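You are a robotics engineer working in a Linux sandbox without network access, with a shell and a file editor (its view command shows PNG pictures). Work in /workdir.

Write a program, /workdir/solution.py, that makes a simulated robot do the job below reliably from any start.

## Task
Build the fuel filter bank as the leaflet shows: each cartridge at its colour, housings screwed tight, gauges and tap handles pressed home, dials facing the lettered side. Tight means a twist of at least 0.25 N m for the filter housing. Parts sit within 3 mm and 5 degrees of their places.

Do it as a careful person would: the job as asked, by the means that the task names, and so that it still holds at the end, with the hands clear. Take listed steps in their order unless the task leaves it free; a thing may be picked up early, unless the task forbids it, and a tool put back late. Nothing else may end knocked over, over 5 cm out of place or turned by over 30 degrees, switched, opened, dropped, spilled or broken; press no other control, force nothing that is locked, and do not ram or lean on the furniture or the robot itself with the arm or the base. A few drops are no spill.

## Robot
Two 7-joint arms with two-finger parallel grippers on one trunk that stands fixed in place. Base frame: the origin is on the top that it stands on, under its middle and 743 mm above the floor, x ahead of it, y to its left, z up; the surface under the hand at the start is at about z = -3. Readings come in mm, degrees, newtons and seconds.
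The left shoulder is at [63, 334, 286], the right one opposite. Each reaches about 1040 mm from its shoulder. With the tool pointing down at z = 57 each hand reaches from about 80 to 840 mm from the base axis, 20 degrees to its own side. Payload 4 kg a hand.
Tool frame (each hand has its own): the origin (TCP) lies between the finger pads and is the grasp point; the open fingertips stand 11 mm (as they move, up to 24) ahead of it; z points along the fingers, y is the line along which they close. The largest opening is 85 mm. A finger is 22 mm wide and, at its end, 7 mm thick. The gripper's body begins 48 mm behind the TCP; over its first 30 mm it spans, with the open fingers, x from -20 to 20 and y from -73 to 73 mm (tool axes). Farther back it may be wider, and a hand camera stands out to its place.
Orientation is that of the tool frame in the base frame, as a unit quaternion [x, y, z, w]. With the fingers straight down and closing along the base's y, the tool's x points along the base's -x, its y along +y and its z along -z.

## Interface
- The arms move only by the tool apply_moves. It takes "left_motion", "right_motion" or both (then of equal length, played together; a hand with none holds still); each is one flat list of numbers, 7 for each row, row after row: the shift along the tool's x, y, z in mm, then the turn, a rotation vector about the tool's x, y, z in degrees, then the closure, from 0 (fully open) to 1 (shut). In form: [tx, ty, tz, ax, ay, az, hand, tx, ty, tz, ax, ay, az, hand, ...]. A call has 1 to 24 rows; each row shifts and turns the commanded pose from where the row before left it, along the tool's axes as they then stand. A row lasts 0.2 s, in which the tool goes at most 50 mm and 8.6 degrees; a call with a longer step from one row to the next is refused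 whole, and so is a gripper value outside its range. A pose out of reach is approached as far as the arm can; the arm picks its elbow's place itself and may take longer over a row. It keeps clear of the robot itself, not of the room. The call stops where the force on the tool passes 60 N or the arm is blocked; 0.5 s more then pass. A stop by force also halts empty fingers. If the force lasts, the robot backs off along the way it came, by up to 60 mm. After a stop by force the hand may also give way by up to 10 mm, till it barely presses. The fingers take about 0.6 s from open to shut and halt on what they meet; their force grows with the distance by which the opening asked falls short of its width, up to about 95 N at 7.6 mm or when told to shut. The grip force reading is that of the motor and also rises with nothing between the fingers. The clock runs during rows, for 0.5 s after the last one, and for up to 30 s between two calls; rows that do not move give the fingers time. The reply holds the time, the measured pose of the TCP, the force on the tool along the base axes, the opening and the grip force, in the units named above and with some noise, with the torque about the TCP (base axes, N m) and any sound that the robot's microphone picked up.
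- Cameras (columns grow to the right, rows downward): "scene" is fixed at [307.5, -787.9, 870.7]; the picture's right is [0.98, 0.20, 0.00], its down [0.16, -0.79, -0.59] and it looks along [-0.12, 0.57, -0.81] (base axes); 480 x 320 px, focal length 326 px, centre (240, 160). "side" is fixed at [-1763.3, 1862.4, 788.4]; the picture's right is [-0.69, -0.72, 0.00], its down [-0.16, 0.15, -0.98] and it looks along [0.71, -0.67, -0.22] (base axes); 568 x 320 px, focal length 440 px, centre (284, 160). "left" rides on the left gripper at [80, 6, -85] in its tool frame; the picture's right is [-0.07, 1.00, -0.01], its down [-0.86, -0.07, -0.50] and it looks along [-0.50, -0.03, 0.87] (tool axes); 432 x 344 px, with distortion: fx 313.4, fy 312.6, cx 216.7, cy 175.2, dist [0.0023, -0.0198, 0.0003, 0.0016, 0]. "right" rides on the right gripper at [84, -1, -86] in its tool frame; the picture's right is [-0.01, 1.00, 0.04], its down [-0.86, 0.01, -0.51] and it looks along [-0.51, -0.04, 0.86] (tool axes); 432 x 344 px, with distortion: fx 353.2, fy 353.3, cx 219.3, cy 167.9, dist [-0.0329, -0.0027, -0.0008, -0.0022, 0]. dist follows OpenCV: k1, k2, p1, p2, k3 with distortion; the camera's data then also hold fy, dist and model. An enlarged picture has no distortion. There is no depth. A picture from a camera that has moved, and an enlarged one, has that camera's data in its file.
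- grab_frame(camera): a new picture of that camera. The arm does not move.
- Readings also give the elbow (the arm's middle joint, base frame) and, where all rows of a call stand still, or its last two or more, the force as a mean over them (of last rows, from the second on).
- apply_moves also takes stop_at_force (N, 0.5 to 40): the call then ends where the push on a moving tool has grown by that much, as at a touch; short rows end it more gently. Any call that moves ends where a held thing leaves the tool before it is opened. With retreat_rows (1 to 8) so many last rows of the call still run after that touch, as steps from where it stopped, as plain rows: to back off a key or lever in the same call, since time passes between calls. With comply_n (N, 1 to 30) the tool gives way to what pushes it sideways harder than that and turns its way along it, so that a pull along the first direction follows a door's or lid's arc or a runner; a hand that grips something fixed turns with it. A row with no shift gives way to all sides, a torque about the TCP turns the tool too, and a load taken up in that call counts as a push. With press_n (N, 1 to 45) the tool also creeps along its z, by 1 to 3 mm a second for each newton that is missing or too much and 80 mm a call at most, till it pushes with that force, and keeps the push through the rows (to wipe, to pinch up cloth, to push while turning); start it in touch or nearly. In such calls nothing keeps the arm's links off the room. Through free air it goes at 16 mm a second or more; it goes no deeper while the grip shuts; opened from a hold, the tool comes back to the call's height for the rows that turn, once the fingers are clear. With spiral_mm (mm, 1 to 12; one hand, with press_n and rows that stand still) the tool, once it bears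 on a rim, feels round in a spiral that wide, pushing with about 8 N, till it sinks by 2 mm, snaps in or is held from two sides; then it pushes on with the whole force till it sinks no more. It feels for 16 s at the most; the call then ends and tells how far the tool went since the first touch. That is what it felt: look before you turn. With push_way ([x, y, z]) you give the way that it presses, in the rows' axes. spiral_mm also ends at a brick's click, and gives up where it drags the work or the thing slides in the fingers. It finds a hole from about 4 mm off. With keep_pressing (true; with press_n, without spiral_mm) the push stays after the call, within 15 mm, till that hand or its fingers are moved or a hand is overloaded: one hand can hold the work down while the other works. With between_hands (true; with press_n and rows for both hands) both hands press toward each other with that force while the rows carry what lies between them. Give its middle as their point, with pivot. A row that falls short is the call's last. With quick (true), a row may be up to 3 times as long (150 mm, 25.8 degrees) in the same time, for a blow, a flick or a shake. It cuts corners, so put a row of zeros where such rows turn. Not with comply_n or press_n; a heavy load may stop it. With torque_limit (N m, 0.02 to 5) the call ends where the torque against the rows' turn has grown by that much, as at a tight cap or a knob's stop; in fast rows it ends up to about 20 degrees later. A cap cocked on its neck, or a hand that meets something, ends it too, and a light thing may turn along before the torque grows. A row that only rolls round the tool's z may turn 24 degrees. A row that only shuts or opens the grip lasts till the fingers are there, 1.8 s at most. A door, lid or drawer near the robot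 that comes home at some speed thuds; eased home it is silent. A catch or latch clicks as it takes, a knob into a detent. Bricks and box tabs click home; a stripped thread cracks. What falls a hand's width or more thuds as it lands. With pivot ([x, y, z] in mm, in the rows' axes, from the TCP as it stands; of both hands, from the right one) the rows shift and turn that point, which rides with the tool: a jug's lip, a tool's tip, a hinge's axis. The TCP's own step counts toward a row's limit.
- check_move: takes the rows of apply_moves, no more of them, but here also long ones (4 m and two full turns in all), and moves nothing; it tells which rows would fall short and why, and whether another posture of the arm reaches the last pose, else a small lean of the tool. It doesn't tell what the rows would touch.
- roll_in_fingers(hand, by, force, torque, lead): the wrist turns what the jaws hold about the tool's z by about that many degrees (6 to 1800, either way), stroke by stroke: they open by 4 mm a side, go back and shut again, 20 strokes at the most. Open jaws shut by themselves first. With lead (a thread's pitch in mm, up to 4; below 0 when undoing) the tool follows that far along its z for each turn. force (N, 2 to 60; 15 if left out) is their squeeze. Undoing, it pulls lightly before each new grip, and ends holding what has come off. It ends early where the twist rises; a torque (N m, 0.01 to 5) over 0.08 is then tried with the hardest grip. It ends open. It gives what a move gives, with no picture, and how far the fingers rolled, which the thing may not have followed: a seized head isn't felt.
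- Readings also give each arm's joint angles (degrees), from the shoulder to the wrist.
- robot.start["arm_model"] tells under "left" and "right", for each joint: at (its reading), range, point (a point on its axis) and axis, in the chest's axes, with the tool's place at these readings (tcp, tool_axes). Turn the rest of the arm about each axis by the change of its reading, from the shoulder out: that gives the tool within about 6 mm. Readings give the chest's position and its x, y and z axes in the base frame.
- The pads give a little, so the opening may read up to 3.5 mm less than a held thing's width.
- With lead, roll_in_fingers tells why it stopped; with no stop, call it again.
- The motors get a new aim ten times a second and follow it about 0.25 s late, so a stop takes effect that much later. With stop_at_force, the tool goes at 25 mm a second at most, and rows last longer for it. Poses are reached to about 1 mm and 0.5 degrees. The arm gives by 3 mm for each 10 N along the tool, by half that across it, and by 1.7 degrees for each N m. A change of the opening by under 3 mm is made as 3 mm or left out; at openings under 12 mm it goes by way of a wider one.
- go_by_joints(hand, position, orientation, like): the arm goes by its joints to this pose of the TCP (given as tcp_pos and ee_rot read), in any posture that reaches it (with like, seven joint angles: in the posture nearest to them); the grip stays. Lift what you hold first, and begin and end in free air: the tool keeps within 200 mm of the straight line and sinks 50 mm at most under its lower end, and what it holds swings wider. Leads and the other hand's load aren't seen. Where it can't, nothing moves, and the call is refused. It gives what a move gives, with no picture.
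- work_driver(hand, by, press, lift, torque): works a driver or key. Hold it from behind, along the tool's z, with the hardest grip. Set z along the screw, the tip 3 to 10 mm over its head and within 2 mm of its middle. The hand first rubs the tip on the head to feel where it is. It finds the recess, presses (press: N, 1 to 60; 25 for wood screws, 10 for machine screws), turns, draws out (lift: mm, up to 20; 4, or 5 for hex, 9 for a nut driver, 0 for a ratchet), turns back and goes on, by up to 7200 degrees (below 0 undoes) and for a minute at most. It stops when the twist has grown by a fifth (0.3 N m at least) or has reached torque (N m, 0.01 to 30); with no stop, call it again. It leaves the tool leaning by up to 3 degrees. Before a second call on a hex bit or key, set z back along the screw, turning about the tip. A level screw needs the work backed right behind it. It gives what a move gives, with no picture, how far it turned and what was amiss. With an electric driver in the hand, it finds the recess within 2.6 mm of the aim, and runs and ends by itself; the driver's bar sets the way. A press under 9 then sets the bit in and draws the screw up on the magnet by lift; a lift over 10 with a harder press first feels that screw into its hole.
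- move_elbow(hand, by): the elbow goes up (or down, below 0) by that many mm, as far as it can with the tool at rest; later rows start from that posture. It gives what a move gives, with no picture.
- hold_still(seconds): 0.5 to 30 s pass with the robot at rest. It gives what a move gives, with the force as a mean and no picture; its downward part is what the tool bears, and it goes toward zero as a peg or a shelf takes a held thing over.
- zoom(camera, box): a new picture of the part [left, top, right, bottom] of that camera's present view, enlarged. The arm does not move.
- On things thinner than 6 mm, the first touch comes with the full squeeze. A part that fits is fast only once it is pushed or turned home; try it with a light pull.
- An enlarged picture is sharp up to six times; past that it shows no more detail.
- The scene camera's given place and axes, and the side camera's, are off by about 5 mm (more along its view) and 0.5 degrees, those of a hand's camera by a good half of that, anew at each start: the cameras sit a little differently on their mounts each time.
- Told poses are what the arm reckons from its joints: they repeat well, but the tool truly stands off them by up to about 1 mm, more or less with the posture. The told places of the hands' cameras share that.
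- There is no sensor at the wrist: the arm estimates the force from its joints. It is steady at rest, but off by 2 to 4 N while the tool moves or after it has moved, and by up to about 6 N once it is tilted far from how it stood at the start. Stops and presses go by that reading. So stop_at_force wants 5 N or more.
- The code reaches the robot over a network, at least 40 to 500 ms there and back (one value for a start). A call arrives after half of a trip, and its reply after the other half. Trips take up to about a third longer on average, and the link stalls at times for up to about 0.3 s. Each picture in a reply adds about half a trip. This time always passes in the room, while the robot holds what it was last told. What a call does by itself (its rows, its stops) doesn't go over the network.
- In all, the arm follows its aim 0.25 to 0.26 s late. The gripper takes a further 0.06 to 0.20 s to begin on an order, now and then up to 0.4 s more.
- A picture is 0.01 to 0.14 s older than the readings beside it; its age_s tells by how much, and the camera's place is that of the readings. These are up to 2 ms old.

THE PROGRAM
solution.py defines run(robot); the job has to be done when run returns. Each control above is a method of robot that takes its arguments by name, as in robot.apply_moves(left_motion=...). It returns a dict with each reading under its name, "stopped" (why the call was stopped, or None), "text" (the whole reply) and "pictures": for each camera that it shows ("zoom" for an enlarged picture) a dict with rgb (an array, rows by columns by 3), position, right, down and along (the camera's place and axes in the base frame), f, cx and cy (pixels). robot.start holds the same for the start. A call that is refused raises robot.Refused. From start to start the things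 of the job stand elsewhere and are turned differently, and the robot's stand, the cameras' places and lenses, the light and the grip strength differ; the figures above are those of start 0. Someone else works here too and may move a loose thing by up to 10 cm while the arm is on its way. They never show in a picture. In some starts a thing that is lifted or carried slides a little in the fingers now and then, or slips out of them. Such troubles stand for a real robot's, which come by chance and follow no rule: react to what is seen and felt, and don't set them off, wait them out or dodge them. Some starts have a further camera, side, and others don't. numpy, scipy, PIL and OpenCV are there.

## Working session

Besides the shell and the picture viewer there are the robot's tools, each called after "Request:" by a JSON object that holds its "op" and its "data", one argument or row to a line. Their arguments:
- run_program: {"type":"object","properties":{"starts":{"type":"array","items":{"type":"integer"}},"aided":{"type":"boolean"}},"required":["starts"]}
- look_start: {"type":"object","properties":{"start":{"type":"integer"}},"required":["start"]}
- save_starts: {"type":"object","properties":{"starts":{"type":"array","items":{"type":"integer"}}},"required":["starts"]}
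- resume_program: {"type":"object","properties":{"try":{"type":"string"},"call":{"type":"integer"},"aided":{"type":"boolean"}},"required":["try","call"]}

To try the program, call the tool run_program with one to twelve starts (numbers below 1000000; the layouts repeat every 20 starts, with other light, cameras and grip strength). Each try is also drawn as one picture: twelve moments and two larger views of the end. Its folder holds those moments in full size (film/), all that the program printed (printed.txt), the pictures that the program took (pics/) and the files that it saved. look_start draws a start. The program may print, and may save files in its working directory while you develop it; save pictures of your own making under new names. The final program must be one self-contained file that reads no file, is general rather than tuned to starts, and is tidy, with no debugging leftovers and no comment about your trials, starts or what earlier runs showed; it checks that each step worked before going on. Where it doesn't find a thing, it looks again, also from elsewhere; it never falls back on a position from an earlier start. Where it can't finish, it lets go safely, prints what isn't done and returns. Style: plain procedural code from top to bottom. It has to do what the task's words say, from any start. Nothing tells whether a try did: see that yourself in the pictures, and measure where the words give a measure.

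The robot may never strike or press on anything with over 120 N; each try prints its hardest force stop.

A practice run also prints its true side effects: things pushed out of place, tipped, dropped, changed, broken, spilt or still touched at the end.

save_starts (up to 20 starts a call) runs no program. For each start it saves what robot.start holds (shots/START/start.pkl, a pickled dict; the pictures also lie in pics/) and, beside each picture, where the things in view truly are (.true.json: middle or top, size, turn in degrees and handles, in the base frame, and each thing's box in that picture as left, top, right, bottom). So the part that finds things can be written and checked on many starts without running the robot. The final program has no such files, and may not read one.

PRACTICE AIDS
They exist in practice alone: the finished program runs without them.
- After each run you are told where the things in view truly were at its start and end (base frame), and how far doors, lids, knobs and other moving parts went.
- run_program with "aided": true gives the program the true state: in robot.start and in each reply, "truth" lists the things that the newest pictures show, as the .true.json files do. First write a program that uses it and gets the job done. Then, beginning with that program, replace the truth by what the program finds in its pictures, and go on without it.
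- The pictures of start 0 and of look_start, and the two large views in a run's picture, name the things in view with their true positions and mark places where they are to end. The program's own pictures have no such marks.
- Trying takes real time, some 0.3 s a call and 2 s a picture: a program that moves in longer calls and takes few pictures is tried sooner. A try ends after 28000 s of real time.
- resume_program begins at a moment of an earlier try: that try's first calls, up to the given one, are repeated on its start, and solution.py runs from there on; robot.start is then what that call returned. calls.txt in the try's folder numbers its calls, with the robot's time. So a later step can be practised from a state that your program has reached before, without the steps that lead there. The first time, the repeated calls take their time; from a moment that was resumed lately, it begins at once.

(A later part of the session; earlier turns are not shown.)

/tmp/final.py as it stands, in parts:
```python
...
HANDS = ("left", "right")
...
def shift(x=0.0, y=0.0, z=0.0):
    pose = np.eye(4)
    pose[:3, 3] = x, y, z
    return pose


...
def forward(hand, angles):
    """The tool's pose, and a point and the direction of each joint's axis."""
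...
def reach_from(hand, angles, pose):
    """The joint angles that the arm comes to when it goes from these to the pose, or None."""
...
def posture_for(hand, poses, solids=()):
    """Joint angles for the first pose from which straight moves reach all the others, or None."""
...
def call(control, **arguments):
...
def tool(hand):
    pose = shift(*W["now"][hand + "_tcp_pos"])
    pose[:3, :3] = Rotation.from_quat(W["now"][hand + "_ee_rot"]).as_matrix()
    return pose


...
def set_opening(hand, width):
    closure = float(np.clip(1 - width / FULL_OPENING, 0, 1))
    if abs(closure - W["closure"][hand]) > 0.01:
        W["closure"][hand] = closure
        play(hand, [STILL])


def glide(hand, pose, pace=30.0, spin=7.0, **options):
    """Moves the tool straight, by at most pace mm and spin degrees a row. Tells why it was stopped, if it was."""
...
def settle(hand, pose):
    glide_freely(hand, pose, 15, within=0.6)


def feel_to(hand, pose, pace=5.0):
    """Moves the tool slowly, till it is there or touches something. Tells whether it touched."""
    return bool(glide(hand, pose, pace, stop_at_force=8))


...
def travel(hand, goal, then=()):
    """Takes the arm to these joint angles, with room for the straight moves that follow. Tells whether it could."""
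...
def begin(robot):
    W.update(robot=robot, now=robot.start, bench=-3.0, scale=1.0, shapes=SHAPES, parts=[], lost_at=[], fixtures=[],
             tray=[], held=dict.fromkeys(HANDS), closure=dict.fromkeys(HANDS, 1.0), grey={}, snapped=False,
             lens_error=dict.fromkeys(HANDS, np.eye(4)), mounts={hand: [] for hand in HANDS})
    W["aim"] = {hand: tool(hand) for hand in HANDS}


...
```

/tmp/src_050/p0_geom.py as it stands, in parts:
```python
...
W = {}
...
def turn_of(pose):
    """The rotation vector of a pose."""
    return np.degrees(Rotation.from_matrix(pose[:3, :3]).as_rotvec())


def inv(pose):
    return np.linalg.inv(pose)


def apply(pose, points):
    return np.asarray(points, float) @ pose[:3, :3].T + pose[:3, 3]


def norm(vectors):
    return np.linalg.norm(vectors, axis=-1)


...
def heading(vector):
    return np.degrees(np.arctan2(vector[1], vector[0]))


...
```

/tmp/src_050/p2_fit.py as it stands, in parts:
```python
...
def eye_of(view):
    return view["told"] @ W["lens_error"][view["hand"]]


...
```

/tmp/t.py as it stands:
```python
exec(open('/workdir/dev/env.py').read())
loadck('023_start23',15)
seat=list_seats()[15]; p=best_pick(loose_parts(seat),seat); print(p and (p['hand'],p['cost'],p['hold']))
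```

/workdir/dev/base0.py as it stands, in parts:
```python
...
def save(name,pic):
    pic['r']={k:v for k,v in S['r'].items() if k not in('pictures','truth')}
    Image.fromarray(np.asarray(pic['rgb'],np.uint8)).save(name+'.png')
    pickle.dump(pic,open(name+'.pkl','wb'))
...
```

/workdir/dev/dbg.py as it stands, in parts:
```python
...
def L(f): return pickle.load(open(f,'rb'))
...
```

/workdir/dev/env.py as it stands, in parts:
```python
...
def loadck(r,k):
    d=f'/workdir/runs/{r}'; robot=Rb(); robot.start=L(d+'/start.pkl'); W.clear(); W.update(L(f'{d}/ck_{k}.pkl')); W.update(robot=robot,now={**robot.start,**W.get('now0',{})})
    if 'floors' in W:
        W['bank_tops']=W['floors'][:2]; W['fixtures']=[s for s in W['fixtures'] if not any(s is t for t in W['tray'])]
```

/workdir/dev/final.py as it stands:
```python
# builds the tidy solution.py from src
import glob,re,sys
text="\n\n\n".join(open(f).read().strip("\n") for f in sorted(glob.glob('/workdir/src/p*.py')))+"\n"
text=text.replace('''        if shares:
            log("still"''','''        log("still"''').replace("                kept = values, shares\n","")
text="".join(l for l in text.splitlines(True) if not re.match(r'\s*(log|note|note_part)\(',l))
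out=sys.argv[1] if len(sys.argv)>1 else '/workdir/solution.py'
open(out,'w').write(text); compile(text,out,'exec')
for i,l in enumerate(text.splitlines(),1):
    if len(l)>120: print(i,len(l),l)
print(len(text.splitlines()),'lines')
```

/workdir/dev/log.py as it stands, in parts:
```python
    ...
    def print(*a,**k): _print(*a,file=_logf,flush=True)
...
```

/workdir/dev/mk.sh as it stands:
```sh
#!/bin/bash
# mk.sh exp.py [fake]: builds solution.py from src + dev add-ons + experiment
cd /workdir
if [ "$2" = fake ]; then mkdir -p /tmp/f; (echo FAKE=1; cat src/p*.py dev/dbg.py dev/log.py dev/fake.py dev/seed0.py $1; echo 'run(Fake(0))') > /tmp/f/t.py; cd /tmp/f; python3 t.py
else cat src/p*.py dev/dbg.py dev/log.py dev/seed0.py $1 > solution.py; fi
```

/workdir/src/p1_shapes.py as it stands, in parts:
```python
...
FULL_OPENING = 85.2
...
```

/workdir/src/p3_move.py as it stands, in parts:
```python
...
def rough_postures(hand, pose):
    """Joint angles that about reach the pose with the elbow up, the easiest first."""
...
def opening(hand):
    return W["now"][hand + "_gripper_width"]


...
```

```bash
cd /workdir && cat src/p4c_survey.py; grep -n "def beside" -A8 src/*.py
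```

```text
# ---------------------------------------------------------------- looking the bench over

# Till the bench has been looked over, the arms stay above all that may stand on it.
UNSEEN = [block((500, 0, 60), (400, 1000, 70)), block((750, 0, 130), (250, 1000, 140))]

# For each sweep over the bench: the rows that the cameras aim at, and from how far.
SWEEPS = [((490, 330, 170), 440), ((560, 410, 260, 120), 380), ((650, 450, 290, 40), 480)]

# Bearings from which a flat thing's two faces are seen, counted from the normal of one of them.
BOTH_SIDES = np.array([0, 180, 35, -35, 145, -145])

# The way in which each label's log(red / green) and log(blue / green) differ from grey.
LABEL_HUES = {"yellow": (0.1, -1), "red": (1, 0.1), "blue": (-0.6, 0.8)}


def view_of(target, away, hands=None, points=None, margin=8.0, **angles):
    """A list with one view of the target, from the first free hand that gets there; empty if none does."""
    for hand in hands or (HANDS if target[1] >= 0 else HANDS[::-1]):
        if not W["held"][hand] and aim_camera(hand, np.array(target, float), away, **angles):
            return [look(hand, points, margin)]
    return []


def sweep(xs, ys, away):
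    return [view for y in ys for x in xs for view in view_of((x, y, W["bench"]), away)]


def look_at_pads(hand):
    return [look(hand, apply(tool(hand), corners_of([pad])), 8) for pad in pad_edges()[::2]]


def survey_fixtures(views, xs, away):
    """Finds the bank and what stands round it, and measures the cameras. Adds the views that it takes to the list."""
    views += sweep(xs, (-260, 260, 0), away)
    learn_grey(views)
    find_bank([prepare(view) for view in views])
    middle = W["bank"][1, 3]
    W["fixtures"] = UNSEEN + surroundings(middle - 820, middle + 820)
    for side in (-1, 1):
        end = side * middle + 520
        views += sweep(xs, side * np.linspace(260, end, 1 + max(0, int(np.ceil((end - 290) / 260))))[1:], away)
    pad_views = []
    for hand, spin in itertools.product(HANDS, (90, 270)):
        views += view_of(W["bank"][:3, 3], away - 90, [hand], spins=(spin - 30, spin, spin + 30))
        pad_views += look_at_pads(hand)
    for hand in HANDS:
        calibrate_on_pads([view for view in pad_views if view["hand"] == hand])
    learn_grey(views)
    calibrate([prepare(view) for view in views], pad_views)
    find_tray(views)
    find_leaflet(views)


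def all_rests(handle):
    """The poses in which a handle could rest at its spot with its bar heading the same way; they look much alike."""
    foot = corners_of(shape_of(handle))[:, 2].min()
    spot = shift(*middle_of(handle)[:2], foot) @ turn(z=heading(handle["pose"][:3, 0]))
    return [spot @ shift(z=up) @ pose for poses, up in resting_poses("handle", rare=True) for pose in poses[::12]]


def confirm(part, views):
    """Corrects a loose part's pose by close views. Returns how well the last of them shows it, from 0 to 1."""
    upright = abs(part["pose"][2, 2]) > 0.995
    turning = not upright or part["kind"] in SEAT_TURNS
    flat, leaning = (3, 3, 0.7, 0.3, 0.3, 4 if turning else 0.01), (4, 4, 3, 7, 7, 5)
    trials = [(part["pose"], flat, 0)]
    if part["kind"] in ("plug", "housing"):
        trials.append((swapped(part), flat, 0.03))
    if part["kind"] == "handle":
        trials += [(pose @ shift(off), flat, 0.03) for off in (0, 4, -4) for pose in all_rests(part)]
    if part["kind"] == "tube" and not upright:
        trials += [(part["pose"] @ shift(z=off), flat, 0.02) for off in (-6, 6)]
    if turning:
        trials += [(nudge(part["pose"], (0, 0, 0, 0, 0, spin), middle_of(part)), flat, 0.01) for spin in (-8, 8)]
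    if not upright or part["kind"] in ("ring", "plug"):
        trials += [(nudge(part["pose"], (0, 0, abs(x + y) / 5, x, y, 0), middle_of(part)), leaning, 0.08)
                   for x, y in ((0, 0), (16, 0), (-16, 0), (0, 16), (0, -16))]
    trials += [(shift(x, y) @ part["pose"], flat, 0.12) for x in (-4, 4) for y in (-4, 4)]
    results = []
    for pose, spread, handicap in trials:
        if any(score > 0.92 - handicap for score, _ in results):
            continue
        for view in views:
            reach = int(np.clip(4 * view["f"] / norm(eye_of(view)[:3, 3] - middle_of(part)), 8, 20))
            pose, share = refine(part, [view], spread, (reach, 12) + FINE, pose)
        results.append((share - handicap, pose))
    score, pose = max(results, key=lambda result: result[0])
    log("confirm", part["kind"], np.round(middle_of(part)), [round(r[0], 2) for r in results], np.round(middle_of(dict(part, pose=pose)) - middle_of(part), 1), np.round(turn_of(pose @ inv(part["pose"]))))
    note_part("confirm", part, views[-1], pose, score)
    if score > 0.5:
        part["pose"] = pose
    return score


def unhidden(part, view):
    """The share of a part's outline that nothing hides in this view."""
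    shape, pose = W["shapes"][part["kind"]], inv(eye_of(view)) @ part["pose"]
    free, whole = (len(outline(shape, pose, view, screens)[0]) for screens in (screens_in(view, beside(part)), []))
    return free / max(whole, 1)


def inspect(part):
    """Takes a close look at a part, from a second side if need be. Tells whether it is there."""
    for bearings in ((90, 135, 45, 180), (270, 225, 315, 0)):
        views = view_of(middle_of(part), 320, points=corners_of(shape_of(part)), leans=(22, 12), bearings=bearings)
        if views and confirm(part, views) * min(1, unhidden(part, views[0]) / 0.8) > 0.55:
            return True
    return False


def find_dial(gauge):
    """Looks at one face of a gauge, and turns its pose so that the printed face is the dial: the back is plain."""
    across, lying = heading(gauge["pose"][:3, 1]), abs(gauge["pose"][2, 1]) > 0.7
    for view in view_of(middle_of(gauge), 300, points=corners_of(shape_of(gauge)),
                        leans=(22, 12) if lying else (55, 40), bearings=across + BOTH_SIDES):
        if confirm(gauge, [view]) > 0.5:
            side = np.sign((inv(gauge["pose"]) @ eye_of(view))[1, 3])
            face = [(x, 9 * side, 41.7 + z) for x in range(-15, 16) for z in range(-15, 16) if np.hypot(x, z) < 15]
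            uv = project(view, apply(gauge["pose"] @ magnify(W["scale"]), face))
            contrast = np.hypot(*(sample(slope, uv[None])[0, :, 1] for slope in view["slopes"]))
            log("dial", side, np.round(np.percentile(contrast, (50, 80, 90, 95)), 1))
            if (np.percentile(contrast, 90) > 8) != (side < 0):
                gauge["pose"] = gauge["pose"] @ turn(z=180)


def loose_parts(seat=None):
    """The parts that lie about; given a seat, those that would fit it."""
    return [part for part in W["parts"] if not part["done"] and all(part is not held for held in W["held"].values())
            and (not seat or sort_of(part) == sort_of(seat))]


def forget(part):
    W["lost_at"].append(middle_of(part))
    W["parts"] = [other for other in W["parts"] if other is not part]


def vanished(views, but=None):
    """The loose parts that are not where they were, though these views would show them."""
    gone = []
    for part in loose_parts():
        shares = [refine(part, [view], (1.5, 1.5, 0.3, 0.3, 0.3, 2), (5, 3, 2))[1]
                  for view in showing(views, shape_of(part), np.eye(4), 0.9) if unhidden(part, view) > 0.75]
        if shares:
            log("still", part["kind"], np.round(middle_of(part)), np.round(shares, 2))
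        if max(shares, default=1) < 0.45 and part is not but:
            gone.append(part)
    return gone


def missing_sorts():
    return [sort for sort, count in PART_LIST.items() if sum(sort_of(part) == sort for part in W["parts"]) < count]


def take_stock(views, rare, near=None, within=1e4):
    """Brings the list of parts up to date by these views. What is not plain in them is looked at closely."""
    views = [prepare(view, W["leaflet"]) for view in views]
    if rare:
        follow_tray(views)
    for part in vanished(views):
        forget(part)
    found = [part for sort in missing_sorts() for part in candidates(*sort, views, rare, near, within)]
    doubts = 0
    for part in sorted(found, key=lambda candidate: -candidate["score"]):
        taken = any(norm(middle_of(other) - middle_of(part)) < 12 for other in W["parts"])
        if sort_of(part) not in missing_sorts() or taken or not has_room(part):
            continue
        log("candidate", sort_of(part), np.round(middle_of(part)), round(part["score"], 2))
        if part["score"] > 0.66 or part["score"] > 0.3 and doubts < 4 + 4 * rare and inspect(part) and has_room(part):
            W["parts"].append(part)
            if part["kind"] == "gauge":
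                find_dial(part)
        else:
            doubts += 1


def search():
    """Looks for the parts that are missing: round the spot where one got lost, then all over the bench."""
    for x, y, _ in itertools.islice(W["lost_at"], 6):
        if missing_sorts():
            spot, views = np.array([x, y, W["bench"]]), []
            for spin in (90, 270):
                views += view_of(spot, 360, spins=range(spin - 60, spin + 61, 30))
            take_stock(views, True, spot, 260)
    for xs, away in SWEEPS[1:] + SWEEPS[:1]:
        if missing_sorts():
            take_stock(sweep(xs, W["bank"][1, 3] + np.linspace(-560, 560, 6), away), rare=True)
    W["lost_at"] = []


def read_labels():
    """The colours of the labels under the three stations, from IN to OUT."""
    pose = W["bank"] @ magnify(W["scale"])
    patch = [(x, -43.5, z) for x in range(-27, 28, 3) for z in range(-24, -10, 3)]
    votes = dict.fromkeys(itertools.permutations(LABEL_HUES), 0.0)
    for lean, bearing in itertools.product((30, 18), (180, 140, 220)):
        for view in view_of(apply(pose, (0, -43.5, -17)), 380, points=corners_of(placed(BANK, pose)),
                            leans=(lean, 22), bearings=(bearing, bearing - 20, bearing + 20)):
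            prepare(view, [solid for part in W["parts"] for solid in shape_of(part)])
            hues = np.moveaxis(tint_of(view)[..., :2] - W["grey"][view["hand"]], -1, 0)
            labels = [tally(view, hues, [[0], [1]], apply(pose @ station, patch)) for station in STATIONS]
            for order in votes:
                votes[order] += sum(seen * hue @ LABEL_HUES[colour] for (hue, seen), colour in zip(labels, order))
        second, first = sorted(votes, key=votes.get)[-2:]
        log("labels", first, votes[first] - votes[second])
        if votes[first] > votes[second] + 0.6:
            return first
    raise Setback("the bank's labels cannot be read")


def survey():
    """Finds the bank, the tray, the leaflet and the parts, and reads the bank's labels."""
    for hand in HANDS:
        set_opening(hand, FULL_OPENING)
        calibrate_on_pads([look(hand)] + look_at_pads(hand))
    arms = corners_of([solid for hand in HANDS for solid in arm_shape(hand, joints(hand))])[:, 1]
    W["fixtures"] = UNSEEN + surroundings(min(-520, arms.min() - 45), max(520, arms.max() + 45))
    views = []
    for xs, away in SWEEPS:
        try:
            survey_fixtures(views, xs, away)
            break
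        except Setback as trouble:
            print(f"Looking again: {trouble}.")
    else:
        raise Setback("the bank, the tray and the leaflet were not all found")
    bank, middle = placed(scaled(BANK, W["scale"]), W["bank"]), W["bank"][1, 3]
    W.update(bank_tops=bank[:2], fixtures=bank + W["leaflet"] + surroundings(middle - 820, middle + 820))
    take_stock(views, rare=False)
    search()
    W["labels"] = read_labels()
src/p4b_find.py:203:def beside(part):
src/p4b_find.py-204-    """The solids round a part that rise above its foot."""
src/p4b_find.py-205-    centre, foot = middle_of(part), corners_of(shape_of(part))[:, 2].min()
src/p4b_find.py-206-    return [solid for solid in obstacles(but=part)
src/p4b_find.py-207-            if distance(solid, centre) < 350 and corners_of([solid])[:, 2].max() > foot + 1.5]
src/p4b_find.py-208-
src/p4b_find.py-209-
src/p4b_find.py-210-def refine(part, views, spread, reaches, start=None):
src/p4b_find.py-211-    """The pose near the part's, or near start, that fits the views best, and how well it fits the worst of them."""
```

```bash
cd /workdir && cat > /tmp/t1.py <<'E'
exec(open('/workdir/dev/env.py').read())
loadck('056_start199',15)
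print('bank',np.round(W['bank'][:3,3]))
for s in W['fixtures'][-8:]: print(np.round(s['pose'][:3,3]),np.round(s['half']))
for n in sorted(glob.glob('/workdir/runs/056_start199/views/1[34]*.pkl')):
    k=int(n[-8:-4])
    if 1370<k<1440:
        v=L(n); s=v['arms'][0]
        print(k,v['hand'],np.round(v['tool'][:3,3]),'z',np.round(v['tool'][:3,2],2),'x',np.round(v['tool'][:3,0],2),'elbow',np.round(apply(s['pose'],(0,0,s['half'][2]-45))),'other elbow',np.round(apply(v['arms'][1]['pose'],(0,0,s['half'][2]-45))))
E
python3 /tmp/t1.py; grep -n "def surroundings" -A8 src/*.py; ls runs/056_start199/film; tail -5 runs/056_start199/printed.txt | cut -c1-300
```

```text
bank [248. 356.  29.]
[243. 436.  37.] [20. 20.  7.]
[248. 356.  37.] [20. 20.  7.]
[253. 276.  37.] [20. 20.  7.]
[573. 422. 125.] [222. 158.  11.]
[608. 420.  50.] [222.  56.  56.]
[840.   0. 500.] [ 100. 1500.  900.]
[ 300. -564.  500.] [900. 100. 900.]
[ 300. 1276.  500.] [900. 100. 900.]
1377 right [400. 257.  78.] z [-0. -0. -1.] x [-0.  1. -0.] elbow [255.  -7. 473.] other elbow [-39. 227. 682.]
1378 right [400. 257.  78.] z [-0. -0. -1.] x [-0.  1. -0.] elbow [255.  -7. 473.] other elbow [-39. 227. 682.]
1390 right [401. 256. 118.] z [ 0. -0. -1.] x [-0.  1. -0.] elbow [253. -14. 486.] other elbow [-39. 227. 682.]
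1403 right [ 212. -312.  241.] z [-0.49  0.07 -0.87] x [-0.87  0.03  0.49] elbow [ 129. -218.  686.] other elbow [-39. 227. 682.]
1406 right [ 228. -290.  237.] z [-0.05 -0.45 -0.89] x [ 0.53 -0.77  0.36] elbow [  69. -327.  706.] other elbow [-39. 227. 682.]
1411 right [ 181. -318.   61.] z [-0.71 -0.03 -0.7 ] x [-0.7  -0.03  0.71] elbow [ 356. -385.  580.] other elbow [-39. 227. 682.]
1412 right [ 181. -318.   61.] z [-0.71 -0.03 -0.7 ] x [-0.7  -0.03  0.71] elbow [ 356. -385.  580.] other elbow [-39. 227. 682.]
1430 right [400. 256.  78.] z [ 0.  0. -1.] x [-0.  1.  0.] elbow [253.  -8. 476.] other elbow [-39. 227. 682.]
1431 right [400. 256.  78.] z [ 0.  0. -1.] x [-0.  1.  0.] elbow [253.  -8. 476.] other elbow [-39. 227. 682.]
1439 right [400. 257. 118.] z [-0.    0.01 -1.  ] x [-0.    1.    0.01] elbow [253. -15. 488.] other elbow [-39. 227. 682.]
src/p4b_find.py:96:def surroundings(right, left):
src/p4b_find.py-97-    """Walls for the arms to keep inside of: behind the bench and at its two ends."""
src/p4b_find.py-98-    return [block((840, 0, 500), (100, 1500, 900))] + [block((300, y, 500), (900, 100, 900))
src/p4b_find.py-99-                                                       for y in (right - 100, left + 100)]
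src/p4b_find.py-100-
src/p4b_find.py-101-
src/p4b_find.py-102-def find_tray(views, near=np.zeros(2), within=1e4, least=0.25):
src/p4b_find.py-103-    wood = [("tan", (x, y, 0)) for x in (-90, 0, 90) for y in (-50, 60)]
src/p4b_find.py-104-    rests = [turn(z=spin) @ magnify(W["scale"]) @ shift(z=TRAY_HEIGHT) for spin in range(-135, -44, 3)]
00_0s.png
01_67s.png
02_204s.png
03_360s.png
04_690s.png
05_1066s.png
06_1464s.png
07_1827s.png
08_2535s.png
09_3180s.png
10_4119s.png
11_4406s.png
Setback with a gauge: the right hand missed the gauge.
Look: STOW gauge [105. 264.   9.] gap 2
Setback with a gauge: the gauge is not clearly seen in the fingers.
The filter bank is built.
 wall 5475 MB 384
```

```bash
cd /workdir && cat > dev/e16.py <<'E'
def run(robot):
    begin(robot); aim=W['aim']
    W.update(L('/workdir/runs/056_start199/ck_0.pkl')); W.update(robot=robot,now=robot.start,aim=aim,closure=dict.fromkeys(HANDS,0.))
    h='right'; wait=L('/workdir/runs/056_start199/views/1411.pkl')['tool']; at=wait@shift(z=60)
    def say(w): _print(w,np.round(tool(h)[:3,3]),'elbow',W['now'][h+'_elbow'],'q',W['now'][h+'_joint angles'])
    a=posture_for(h,[wait,at,shift(z=100)@at]); _print('planned',np.round(a),np.round(forward(h,a)[1][3]))
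    b=reach_from(h,a,at); _print('at',np.round(b),np.round(forward(h,b)[1][3]))
    b=reach_from(h,b,shift(z=100)@at); _print('up',np.round(b),np.round(forward(h,b)[1][3]))
    set_opening(h,52); _print(travel(h,a)); set_opening(h,60); say('wait')
    feel_to(h,at@shift(z=-30)); say('half'); feel_to(h,at); say('at'); settle(h,at); say('settled'); set_opening(h,44); say('shut')
    call('grab_frame',camera='scene')
    try: call('grab_frame',camera='side')
    except Exception as e: _print(e)
    for k in range(7):
        s=glide(h,shift(z=14)@W['aim'][h],15); say(f'up{k} {s}')
        if s: break
    call('grab_frame',camera='scene')
E
bash dev/mk.sh dev/e16.py
```

```text
(no output)
```

Request:
{"op": "run_program", "data": {
  "starts": [199]
}}

```text
start 199: the program ran to its end; ended at 33 s after 18 calls; force stops 0; side effects: none; picture: runs/057_start199/film.png
truly, at the start (base frame, mm): seal ring middle [237.0, 116.0, 14.0], turned 84.0 degrees; core tube middle [399.0, 140.0, 38.0], turned 41.0 degrees; coarse cartridge middle [228.0, 649.0, 28.0], turned -93.0 degrees; end plug middle [340.0, 333.0, 7.0], turned 125.0 degrees; seal ring middle [238.0, 50.0, 14.0], turned -82.0 degrees; core tube middle [404.0, 47.0, 38.0], turned -143.0 degrees; medium cartridge middle [260.0, 792.0, 28.0], turned -146.0 degrees; end plug middle [144.0, 182.0, 7.0], turned -170.0 degrees; seal ring middle [247.0, -23.0, 14.0], turned 92.0 degrees; core tube middle [442.0, 4.0, 38.0], turned 3.0 degrees; fine cartridge middle [111.0, 575.0, 28.0], turned -73.0 degrees; end plug middle [162.0, -67.0, 7.0], turned -33.0 degrees; filter housing middle [457.0, 769.0, 19.0], turned 23.0 degrees; filter housing middle [339.0, 666.0, 19.0], turned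 -12.0 degrees; filter housing middle [376.0, 523.0, 19.0], turned -114.0 degrees; pressure gauge middle [323.0, 17.0, 14.0], turned -16.0 degrees
truly, at the end (base frame, mm): seal ring middle [237.0, 116.0, 14.0], turned 84.0 degrees; core tube middle [399.0, 140.0, 38.0], turned 41.0 degrees; coarse cartridge middle [228.0, 649.0, 28.0], turned -93.0 degrees; end plug middle [340.0, 333.0, 7.0], turned 125.0 degrees; seal ring middle [238.0, 50.0, 14.0], turned -82.0 degrees; core tube middle [404.0, 47.0, 38.0], turned -143.0 degrees; medium cartridge middle [260.0, 792.0, 28.0], turned -146.0 degrees; end plug middle [144.0, 182.0, 7.0], turned -170.0 degrees; seal ring middle [247.0, -23.0, 14.0], turned 92.0 degrees; core tube middle [442.0, 4.0, 38.0], turned 3.0 degrees; fine cartridge middle [111.0, 575.0, 28.0], turned -73.0 degrees; end plug middle [162.0, -67.0, 7.0], turned -33.0 degrees; filter housing middle [457.0, 769.0, 19.0], turned 23.0 degrees; filter housing middle [339.0, 666.0, 19.0], turned -12.0 degrees; filter housing middle [376.0, 523.0, 19.0], turned -114.0 degrees; pressure gauge middle [323.0, 17.0, 14.0], turned -16.0 degrees
planned [  27.   48.   33.  128.  -20.   59. -152.] [ 343. -192.  565.]
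at [  24.   55.   28.  135.  -27.   46. -147.] [ 376. -194.  528.]
up [  32.   37.   39.  135.  -14.   62. -155.] [ 280. -202.  621.]
True
wait [ 181. -318.   61.] elbow [342.0, -184.9, 562.0] q [28.3, 48.4, 34.7, 128.0, -21.2, 59.3, -150.9]
half [ 159. -319.   40.] elbow [357.0, -184.0, 545.0] q [27.3, 51.5, 32.6, 131.7, -24.3, 52.9, -148.3]
at [ 139. -320.   19.] elbow [374.9, -185.0, 525.0] q [25.7, 55.0, 29.8, 135.0, -28.1, 46.3, -145.2]
settled [ 139. -320.   19.] elbow [375.1, -185.2, 525.1] q [25.8, 54.9, 29.9, 135.0, -28.1, 46.3, -145.2]
shut [ 139. -320.   19.] elbow [376.0, -187.1, 525.0] q [25.4, 55.0, 29.9, 135.0, -28.3, 46.4, -145.2]
up0 None [ 138. -320.   32.] elbow [364.1, -185.9, 538.9] q [26.3, 52.6, 31.5, 135.5, -26.7, 48.2, -145.9]
up1 None [ 139. -320.   39.] elbow [359.2, -186.1, 545.0] q [26.8, 51.5, 32.3, 135.6, -25.8, 49.2, -146.4]
up2 None [ 139. -320.   38.] elbow [359.2, -186.1, 545.0] q [26.8, 51.6, 32.3, 135.6, -25.8, 49.2, -146.4]
up3 None [ 139. -320.   38.] elbow [359.2, -186.1, 545.0] q [26.8, 51.6, 32.3, 135.6, -25.8, 49.2, -146.4]
up4 None [ 139. -320.   38.] elbow [359.2, -186.1, 545.0] q [26.8, 51.6, 32.3, 135.6, -25.8, 49.2, -146.4]
up5 None [ 139. -320.   38.] elbow [359.2, -186.1, 545.0] q [26.8, 51.6, 32.3, 135.6, -25.8, 49.2, -146.4]
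up6 None [ 139. -320.   38.] elbow [359.2, -186.1, 545.0] q [26.8, 51.6, 32.3, 135.6, -25.8, 49.2, -146.4]
```

```bash
cd /workdir && cat > dev/e16.py <<'E'
def run(robot):
    begin(robot); aim=W['aim']
    W.update(L('/workdir/runs/056_start199/ck_0.pkl')); W.update(robot=robot,now=robot.start,aim=aim,closure=dict.fromkeys(HANDS,0.))
    h='right'; wait=L('/workdir/runs/056_start199/views/1411.pkl')['tool']; at=wait@shift(z=60)
    def say(w): _print(w,np.round(tool(h)[:3,3]),'elbow',W['now'][h+'_elbow'],'q',W['now'][h+'_joint angles'])
    def chk(name,*poses):
        way=[W['aim'][h],*poses]; rows=[float(v) for a,b in zip(way,way[1:]) for v in (*(inv(a)@b)[:3,3],*turn_of(inv(a)@b),W['closure'][h])]
        r=robot.check_move(**{h+'_motion':rows}); _print('CHECK',name,{k:v for k,v in r.items() if k!='pictures'})
    opts=[reach_from(h,a,wait) for a in rough_postures(h,wait)]; opts=[a for a in opts if a is not None]
    for a in opts[:8]: _print(np.round(a),np.round(forward(h,a)[1][3]))
    a=min(opts,key=lambda a:norm(forward(h,a)[1][3]-(356,-385,580))+30*(a[5]<0)); _print('planned',np.round(a),np.round(forward(h,a)[1][3]))
    set_opening(h,52); _print(travel(h,a)); set_opening(h,60); say('wait')
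    chk('up',at,shift(z=100)@at); chk('slant',at,shift(30,0,100)@at); chk('back',at,wait,shift(z=58)@wait)
    feel_to(h,at@shift(z=-30)); say('half'); feel_to(h,at); say('at'); settle(h,at); say('settled'); set_opening(h,44); say('shut')
    chk('up',*[shift(z=14*k)@at for k in range(1,8)])
    for k in range(7):
        s=glide(h,shift(5.5,0,14)@W['aim'][h],17); say(f'slant{k} {s}')
        if s: break
    glide(h,at,15); say('at')
    s=glide(h,shift(z=100)@W['aim'][h],15); say(f'up {s}'); _print(W['now']['text'][-600:])
    call('grab_frame',camera='scene')
E
bash dev/mk.sh dev/e16.py
```

```text
(no output)
```

Request:
{"op": "run_program", "data": {
  "starts": [199]
}}

```text
start 199: the program ran to its end; ended at 25 s after 22 calls; force stops 0; side effects: none; picture: runs/058_start199/film.png
truly, at the start (base frame, mm): seal ring middle [237.0, 116.0, 14.0], turned 84.0 degrees; core tube middle [399.0, 140.0, 38.0], turned 41.0 degrees; coarse cartridge middle [228.0, 649.0, 28.0], turned -93.0 degrees; end plug middle [340.0, 333.0, 7.0], turned 125.0 degrees; seal ring middle [238.0, 50.0, 14.0], turned -82.0 degrees; core tube middle [404.0, 47.0, 38.0], turned -143.0 degrees; medium cartridge middle [260.0, 792.0, 28.0], turned -146.0 degrees; end plug middle [144.0, 182.0, 7.0], turned -170.0 degrees; seal ring middle [247.0, -23.0, 14.0], turned 92.0 degrees; core tube middle [442.0, 4.0, 38.0], turned 3.0 degrees; fine cartridge middle [111.0, 575.0, 28.0], turned -73.0 degrees; end plug middle [162.0, -67.0, 7.0], turned -33.0 degrees; filter housing middle [457.0, 769.0, 19.0], turned 23.0 degrees; filter housing middle [339.0, 666.0, 19.0], turned -12.0 degrees; filter housing middle [376.0, 523.0, 19.0], turned -114.0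 degrees; pressure gauge middle [323.0, 17.0, 14.0], turned -16.0 degrees
truly, at the end (base frame, mm): seal ring middle [237.0, 116.0, 14.0], turned 84.0 degrees; core tube middle [399.0, 140.0, 38.0], turned 41.0 degrees; coarse cartridge middle [228.0, 649.0, 28.0], turned -93.0 degrees; end plug middle [340.0, 333.0, 7.0], turned 125.0 degrees; seal ring middle [238.0, 50.0, 14.0], turned -82.0 degrees; core tube middle [404.0, 47.0, 38.0], turned -143.0 degrees; medium cartridge middle [260.0, 792.0, 28.0], turned -146.0 degrees; end plug middle [144.0, 182.0, 7.0], turned -170.0 degrees; seal ring middle [247.0, -23.0, 14.0], turned 92.0 degrees; core tube middle [442.0, 4.0, 38.0], turned 3.0 degrees; fine cartridge middle [111.0, 575.0, 28.0], turned -73.0 degrees; end plug middle [162.0, -67.0, 7.0], turned -33.0 degrees; filter housing middle [457.0, 769.0, 19.0], turned 23.0 degrees; filter housing middle [339.0, 666.0, 19.0], turned -12.0 degrees; filter housing middle [376.0, 523.0, 19.0], turned -114.0 degrees; pressure gauge middle [323.0, 17.0, 14.0], turned -16.0 degrees
 is in reach': ''}
CHECK back {'stopped': None, 'text': 'every row is in reach', 'every row is in reach': ''}
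half [ 160. -319.   39.] elbow [374.0, -408.1, 555.1] q [-12.9, 50.6, -22.4, 130.0, 16.5, 49.7, 157.3]
at [ 139. -320.   18.] elbow [391.1, -404.7, 534.0] q [-11.7, 54.1, -20.4, 133.3, 19.2, 42.8, 155.2]
settled [ 139. -320.   18.] elbow [391.1, -404.7, 534.0] q [-11.7, 54.1, -20.4, 133.4, 19.2, 42.7, 155.2]
shut [ 139. -320.   18.] elbow [391.1, -404.7, 534.0] q [-11.7, 54.1, -20.4, 133.4, 19.2, 42.7, 155.2]
CHECK up {'stopped': None, 'text': "right hand would fall short: row 2, 3, 4, 5, 6, 7 (row 2: the arm would meet the robot's body; short by 7.0 mm and 0.0 degrees; another posture of the arm reaches the last pose)", 'right hand would fall short': "row 2, 3, 4, 5, 6, 7 (row 2: the arm would meet the robot's body; short by 7.0 mm and 0.0 degrees; another posture of the arm reaches the last pose)"}
slant0 None [ 143. -320.   33.] elbow [379.2, -408.1, 549.0] q [-12.7, 51.6, -21.9, 133.0, 18.0, 45.7, 155.8]
slant1 None [ 150. -320.   46.] elbow [367.2, -411.1, 562.0] q [-13.7, 49.3, -23.3, 132.0, 16.8, 49.1, 156.6]
slant2 None [ 155. -320.   60.] elbow [355.0, -413.1, 575.1] q [-14.6, 47.0, -24.6, 131.1, 15.7, 52.3, 157.4]
slant3 None [ 161. -321.   75.] elbow [341.1, -414.9, 587.0] q [-15.6, 44.7, -25.8, 130.1, 14.5, 55.7, 158.3]
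slant4 None [ 166. -320.   89.] elbow [329.0, -412.2, 599.0] q [-15.7, 42.4, -25.9, 129.0, 12.8, 58.6, 159.9]
slant5 None [ 172. -321.  103.] elbow [317.1, -412.1, 609.1] q [-16.5, 40.3, -26.9, 127.7, 11.8, 62.0, 160.7]
slant6 None [ 178. -321.  117.] elbow [305.1, -412.0, 618.1] q [-17.2, 38.4, -27.8, 126.4, 10.9, 65.1, 161.4]
at [ 139. -320.   19.] elbow [392.2, -404.8, 534.0] q [-11.7, 54.2, -20.4, 133.4, 19.2, 42.8, 155.2]
up None [ 139. -320.   40.] elbow [373.0, -409.0, 556.1] q [-13.1, 50.4, -22.5, 133.9, 17.6, 46.1, 155.8]
tcp_pos: [138.8, -319.9, 40.1]
right_ee_rot: [-0.021, 0.923, -0.01, -0.385]
right_ft_force: [0.2, 0.5, -1.1]
right_ft_torque: [0.14, 0.24, -0.15]
right_gripper_width: 44.5
right_grasp_force: 0.1
right_joint angles: [-13.1, 50.4, -22.5, 133.9, 17.6, 46.1, 155.8]
right_elbow: [373.0, -409.0, 556.1]
right hand out of reach, approached as far as the arm can: row 2 (row 2: the arm would meet the robot's body; short by 8.0 mm and 0.0 degrees)
right joints allow a turn about the tool's z of: [0.0, -10.0]
chest position: [0.1, 0.1, 285.8]
chest axes: [[1.0, 0.0, 0.0], [0.0, 1.0, 0.0], [0.0, 0.0, 1.0]]
```

```bash
cd /workdir && cat > /tmp/t2.py <<'E'
exec(open('/workdir/dev/env.py').read())
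ims=[L(f'/workdir/runs/056_start199/views/{k}.pkl')['rgb'] for k in (1403,1406,1411,1412)]
ims=[cv2.resize(i,(648,516)) for i in ims]
Image.fromarray(np.vstack([np.hstack(ims[:2]),np.hstack(ims[2:])])).save('/tmp/a.png')
E
python3 /tmp/t2.py; head -c 2500 runs/058_start199/printed.txt
```

```text
[-20.  50. -32. 126.  20.  58. 152.] [ 359. -443.  559.]
[  27.   48.   33.  128.  -20.   59. -152.] [ 343. -192.  565.]
[ -9.  46. -17. 127.  10.  55. 165.] [ 356. -382.  581.]
[  16.   45.   17.  127.  -11.   56. -166.] [ 348. -254.  583.]
[-28.  56. -45. 126.  28.  63. 139.] [ 362. -498.  526.]
[  36.   53.   47.  128.  -28.   64. -140.] [ 339. -136.  534.]
[-34.  63. -57. 126.  35.  69. 128.] [ 364. -545.  482.]
[  43.   60.   59.  128.  -34.   70. -129.] [335. -87. 491.]
planned [ -9.  46. -17. 127.  10.  55. 165.] [ 356. -382.  581.]
True
wait [ 182. -318.   60.] elbow [356.0, -381.9, 580.0] q [-8.9, 45.9, -16.9, 126.4, 9.9, 55.3, 165.4]
CHECK up {'stopped': None, 'text': 'every row is in reach', 'every row is in reach': ''}
CHECK slant {'stopped': None, 'text': 'every row is in reach', 'every row is in reach': ''}
CHECK back {'stopped': None, 'text': 'every row is in reach', 'every row is in reach': ''}
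half [ 160. -319.   39.] elbow [374.0, -408.1, 555.1] q [-12.9, 50.6, -22.4, 130.0, 16.5, 49.7, 157.3]
at [ 139. -320.   18.] elbow [391.1, -404.7, 534.0] q [-11.7, 54.1, -20.4, 133.3, 19.2, 42.8, 155.2]
settled [ 139. -320.   18.] elbow [391.1, -404.7, 534.0] q [-11.7, 54.1, -20.4, 133.4, 19.2, 42.7, 155.2]
shut [ 139. -320.   18.] elbow [391.1, -404.7, 534.0] q [-11.7, 54.1, -20.4, 133.4, 19.2, 42.7, 155.2]
CHECK up {'stopped': None, 'text': "right hand would fall short: row 2, 3, 4, 5, 6, 7 (row 2: the arm would meet the robot's body; short by 7.0 mm and 0.0 degrees; another posture of the arm reaches the last pose)", 'right hand would fall short': "row 2, 3, 4, 5, 6, 7 (row 2: the arm would meet the robot's body; short by 7.0 mm and 0.0 degrees; another posture of the arm reaches the last pose)"}
slant0 None [ 143. -320.   33.] elbow [379.2, -408.1, 549.0] q [-12.7, 51.6, -21.9, 133.0, 18.0, 45.7, 155.8]
slant1 None [ 150. -320.   46.] elbow [367.2, -411.1, 562.0] q [-13.7, 49.3, -23.3, 132.0, 16.8, 49.1, 156.6]
slant2 None [ 155. -320.   60.] elbow [355.0, -413.1, 575.1] q [-14.6, 47.0, -24.6, 131.1, 15.7, 52.3, 157.4]
slant3 None [ 161. -321.   75.] elbow [341.1, -414.9, 587.0] q [-15.6, 44.7, -25.8, 130.1, 14.5, 55.7, 158.3]
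slant4 None [ 166. -320.   89.] elbow [329.0, -412.2, 599.0] q [-15.7, 42.4, -25.9, 129.0, 12.8, 58.6, 159.9]
slant5 None [ 172. -321.  103.] elbow [317.1, -412.1, 609.1] q [-16.5, 40.3, -26.9, 127.7, 11.8, 62.0, 160.7]
slant6 None [ 178. -321.  117.] elbow [305.1, -412.0, 618.1] q [-17.2, 38.4, -27.8, 126.4, 10.9, 65.1, 1
```

View /tmp/a.png

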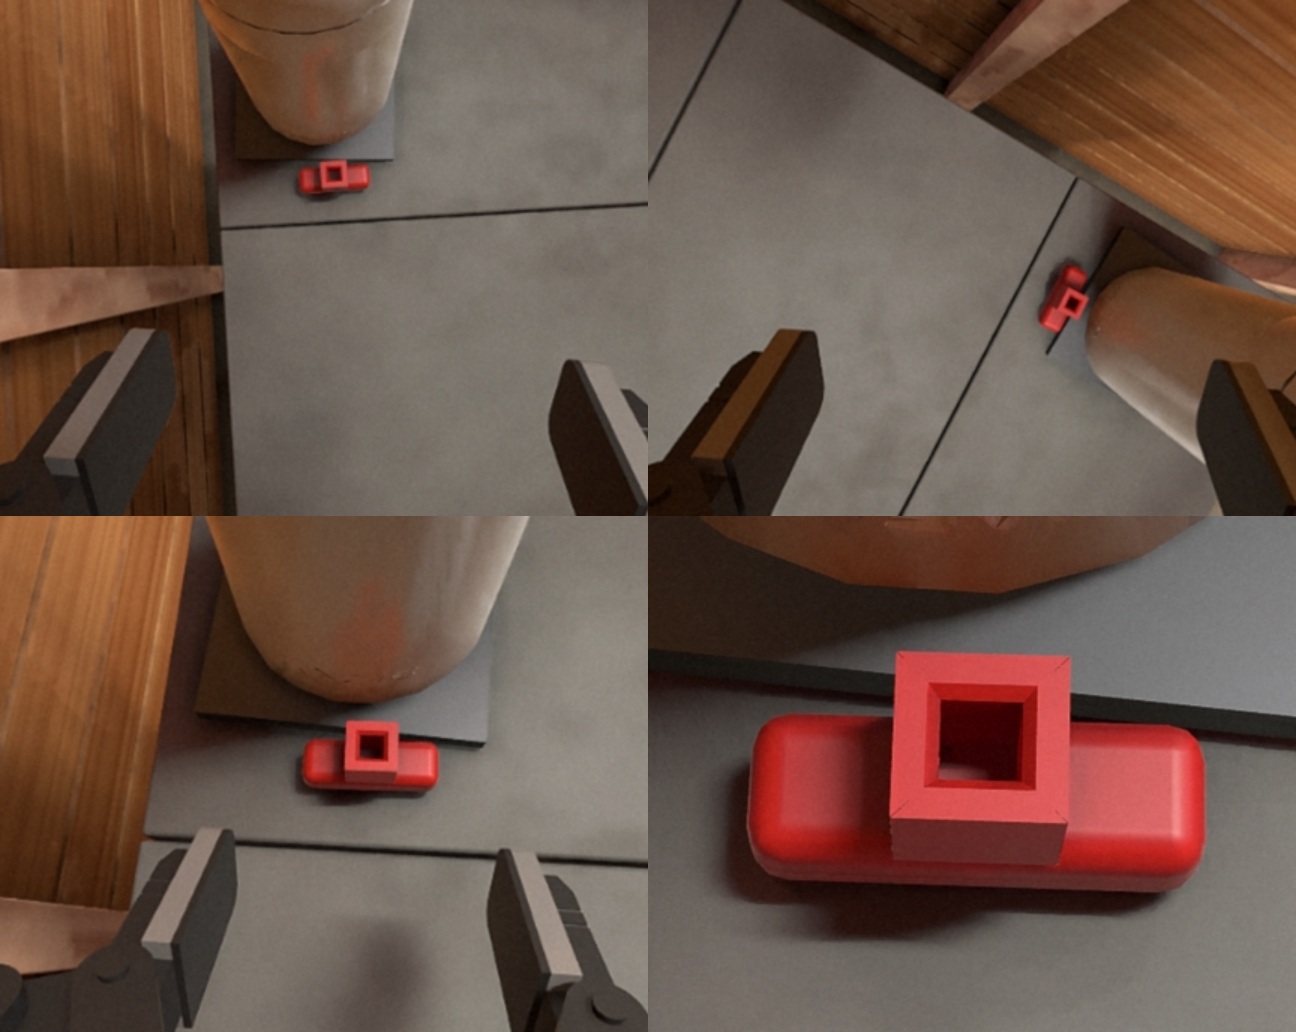

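```bash
cd /workdir && grep -n "^def " src/p2_fit.py | head -30; cat > /tmp/t3.py <<'E'
exec(open('/workdir/dev/env.py').read())
loadck('056_start199',15)
V={k:L(f'/workdir/runs/056_start199/views/{k}.pkl') for k in (1403,1406,1411)}
def ray(k,u,v):
    vw=V[k]; e=eye_of(vw); d=e[:3,:3]@np.r_[(np.array([u,v])/1.5-vw['centre'])/vw['f'],1]; return e[:3,3],d
for k,u,v in [(1403,0,268),(1403,220,266),(1403,0,345),(1403,220,292),(1411,0,381),(1411,128,394),(1406,312,108),(1406,482,0),(1406,297,98),(1406,392,0),(1406,375,0)]:
    o,d=ray(k,u,v); print(k,u,v,np.round(o),'heading',round(heading(d),1),[np.round((o+d*(y-o[1])/d[1])[[0,2]]) for y in (-420,-450,-480,-510,-540)])
for k,u,v in [(1403,232,515),(1403,212,100),(1411,150,310)]:
    o,d=ray(k,u,v); print('edge',np.round(o+d*(W['bench']-o[2])/d[2]))
import json
for s in range(20):
    f=glob.glob(f'/workdir/shots/{s}/pics/*scene.true.json')
    if f:
        t=json.load(open(f[0])); t=t if isinstance(t,list) else list(t.values())[0]
        print(s,[(x.get('name'),x.get('centre') or x.get('middle')) for x in t if 'bank' in x.get('name','') or 'manifold' in x.get('name','')])
E
python3 /tmp/t3.py
```

```text
3:def make_view(hand, picture):
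19:def eye_of(view):
23:def pixels(view, local):
28:def project(view, points):
32:def in_picture(view, uv, border=2):
36:def sample(image, uv):
40:def outline(shape, pose, view, screens):
78:def edge_strength(view, uv, normals):
85:def nearest_edges(view, uv, normals, reach):
96:def fit(terms, spread, reaches, guess=None):
1403 0 268 [ 182. -315.  354.] heading -88.9 [array([184., 186.]), array([184., 137.]), array([185.,  89.]), array([185.,  41.]), array([186.,  -7.])]
1403 220 266 [ 182. -315.  354.] heading -87.8 [array([ 186., -116.]), array([ 187., -251.]), array([ 188., -385.]), array([ 189., -520.]), array([ 190., -654.])]
1403 0 345 [ 182. -315.  354.] heading -76.3 [array([207., 186.]), array([215., 137.]), array([222.,  89.]), array([229.,  41.]), array([237.,  -7.])]
1403 220 292 [ 182. -315.  354.] heading -76.0 [array([ 208., -116.]), array([ 215., -251.]), array([ 223., -385.]), array([ 230., -520.]), array([ 238., -654.])]
1411 0 381 [ 183. -318.  178.] heading -89.2 [array([185.,  21.]), array([185., -25.]), array([186., -71.]), array([ 186., -117.]), array([ 186., -163.])]
1411 128 394 [ 183. -318.  178.] heading -89.4 [array([184., -69.]), array([ 185., -142.]), array([ 185., -214.]), array([ 185., -287.]), array([ 186., -360.])]
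1406 312 108 [ 275. -315.  341.] heading -110.9 [array([ 235., -163.]), array([ 224., -306.]), array([ 212., -450.]), array([ 201., -594.]), array([ 190., -738.])]
1406 482 0 [ 275. -315.  341.] heading -113.9 [array([229., 152.]), array([215.,  97.]), array([202.,  43.]), array([189., -11.]), array([175., -65.])]
1406 297 98 [ 275. -315.  341.] heading -103.0 [array([ 251., -163.]), array([ 244., -307.]), array([ 237., -451.]), array([ 230., -595.]), array([ 223., -739.])]
1406 392 0 [ 275. -315.  341.] heading -102.9 [array([251., 108.]), array([245.,  42.]), array([238., -25.]), array([231., -92.]), array([ 224., -158.])]
1406 375 0 [ 275. -315.  341.] heading -100.1 [array([257.,  98.]), array([251.,  29.]), array([246., -41.]), array([ 241., -110.]), array([ 235., -180.])]
edge [ 347. -387.   -6.]
edge [  76. -401.   -6.]
edge [ 156. -393.   -6.]Traceback (most recent call last):
  File "/tmp/t3.py", line 15, in <module>
    print(s,[(x.get('name'),x.get('centre') or x.get('middle')) for x in t if 'bank' in x.get('name','') or 'manifold' in x.get('name','')])
                                                                         ^
TypeError: 'float' object is not iterable
```

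```bash
cd /workdir && sed -n 1414,1420p runs/056_start199/calls.txt && cat > dev/e16.py <<'E'
def run(robot):
    W.update(L('/workdir/runs/056_start199/ck_15.pkl')); st=L('/workdir/runs/056_start199/start.pkl')
    W.update(robot=robot,now={**st,**robot.start}); robot.start=st
    h='right'; W['aim'][h]=tool(h); W['closure'][h]=1-(42.4*W['scale']-8)/FULL_OPENING
    def say(w): _print(w,np.round(tool(h)[:3,3],1),'elbow',W['now'][h+'_elbow'],'q',W['now'][h+'_joint angles'],'w',opening(h))
    say('at'); _print('left',W['now']['left_tcp_pos'],W['now']['left_elbow'])
    way=[shift(z=14.3*k)@tool(h) for k in range(8)]; rows=[float(v) for a,b in zip(way,way[1:]) for v in (*(inv(a)@b)[:3,3],*turn_of(inv(a)@b),W['closure'][h])]
    _print('CHECK',robot.check_move(right_motion=rows)['text'])
    s=glide(h,shift(z=100)@W['aim'][h],15); say(f'up {s}'); _print(W['now']['text'][-500:])
    call('grab_frame',camera='scene'); call('grab_frame',camera='right')
E
bash dev/mk.sh dev/e16.py
```

```text
1414 3343.6 s apply_moves
1415 3344.6 s apply_moves
1416 3345.8 s hold_still
1417 3347.7 s apply_moves
1418 3349.9 s apply_moves
1419 3351.2 s hold_still
1420 3360.1 s go_by_joints
```

Request:
{"op": "resume_program", "data": {
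  "try": "056_start199",
  "call": 1417
}}

```text
start 199: the program ran to its end; ended at 3377 s after 4 calls; force stops 0; side effects: none; picture: runs/059_start199/film.png
truly, at the start (base frame, mm): seal ring middle [237.0, 116.0, 14.0], turned 84.0 degrees; core tube middle [399.0, 140.0, 38.0], turned 41.0 degrees; coarse cartridge middle [228.0, 649.0, 28.0], turned -93.0 degrees; end plug middle [340.0, 333.0, 7.0], turned 125.0 degrees; seal ring middle [238.0, 50.0, 14.0], turned -82.0 degrees; core tube middle [404.0, 47.0, 38.0], turned -143.0 degrees; medium cartridge middle [260.0, 792.0, 28.0], turned -146.0 degrees; end plug middle [144.0, 182.0, 7.0], turned -170.0 degrees; seal ring middle [247.0, -23.0, 14.0], turned 92.0 degrees; core tube middle [442.0, 4.0, 38.0], turned 3.0 degrees; fine cartridge middle [111.0, 575.0, 28.0], turned -73.0 degrees; end plug middle [162.0, -67.0, 7.0], turned -33.0 degrees; filter housing middle [457.0, 769.0, 19.0], turned 23.0 degrees; filter housing middle [339.0, 666.0, 19.0], turned -12.0 degrees; filter housing middle [376.0, 523.0, 19.0], turned -114.0 degrees; pressure gauge middle [323.0, 17.0, 14.0], turned -16.0 degrees
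truly, at the end (base frame, mm): 
at [ 138.9 -319.9   18.3] elbow [392.2, -397.1, 536.0] q [-10.4, 53.9, -20.6, 133.8, 20.0, 42.3, 154.7] w 36.5
left [187.1, 479.6, 400.7] [-40.1, 225.8, 681.0]
CHECK right hand would fall short: row 2, 3, 4, 5, 6, 7 (row 2: the arm would meet the robot's body; short by 8.0 mm and 0.0 degrees; no clear posture reaches the last pose from here; it does with the tool turned by [-7.0, -11.0, 7.0] degrees about the base axes)
up None [ 139.  -319.6   38.8] elbow [374.1, -400.9, 556.9] q [-11.7, 50.3, -22.6, 134.2, 18.4, 45.5, 155.4] w 36.5
.3, 1.5]
right_ft_torque: [-0.04, 0.02, -0.2]
right_gripper_width: 36.5
right_grasp_force: 0.0
right_joint angles: [-11.7, 50.3, -22.6, 134.2, 18.4, 45.5, 155.4]
right_elbow: [374.1, -400.9, 556.9]
right hand out of reach, approached as far as the arm can: row 2 (row 2: the arm would meet the robot's body; short by 8.0 mm and 0.0 degrees)
right joints allow a turn about the tool's z of: [0.0, -10.0]
chest position: [0.1, 0.1, 285.8]
chest axes: [[1.0, 0.0, 0.0], [0.0, 1.0, 0.0], [0.0, 0.0, 1.0]]
```

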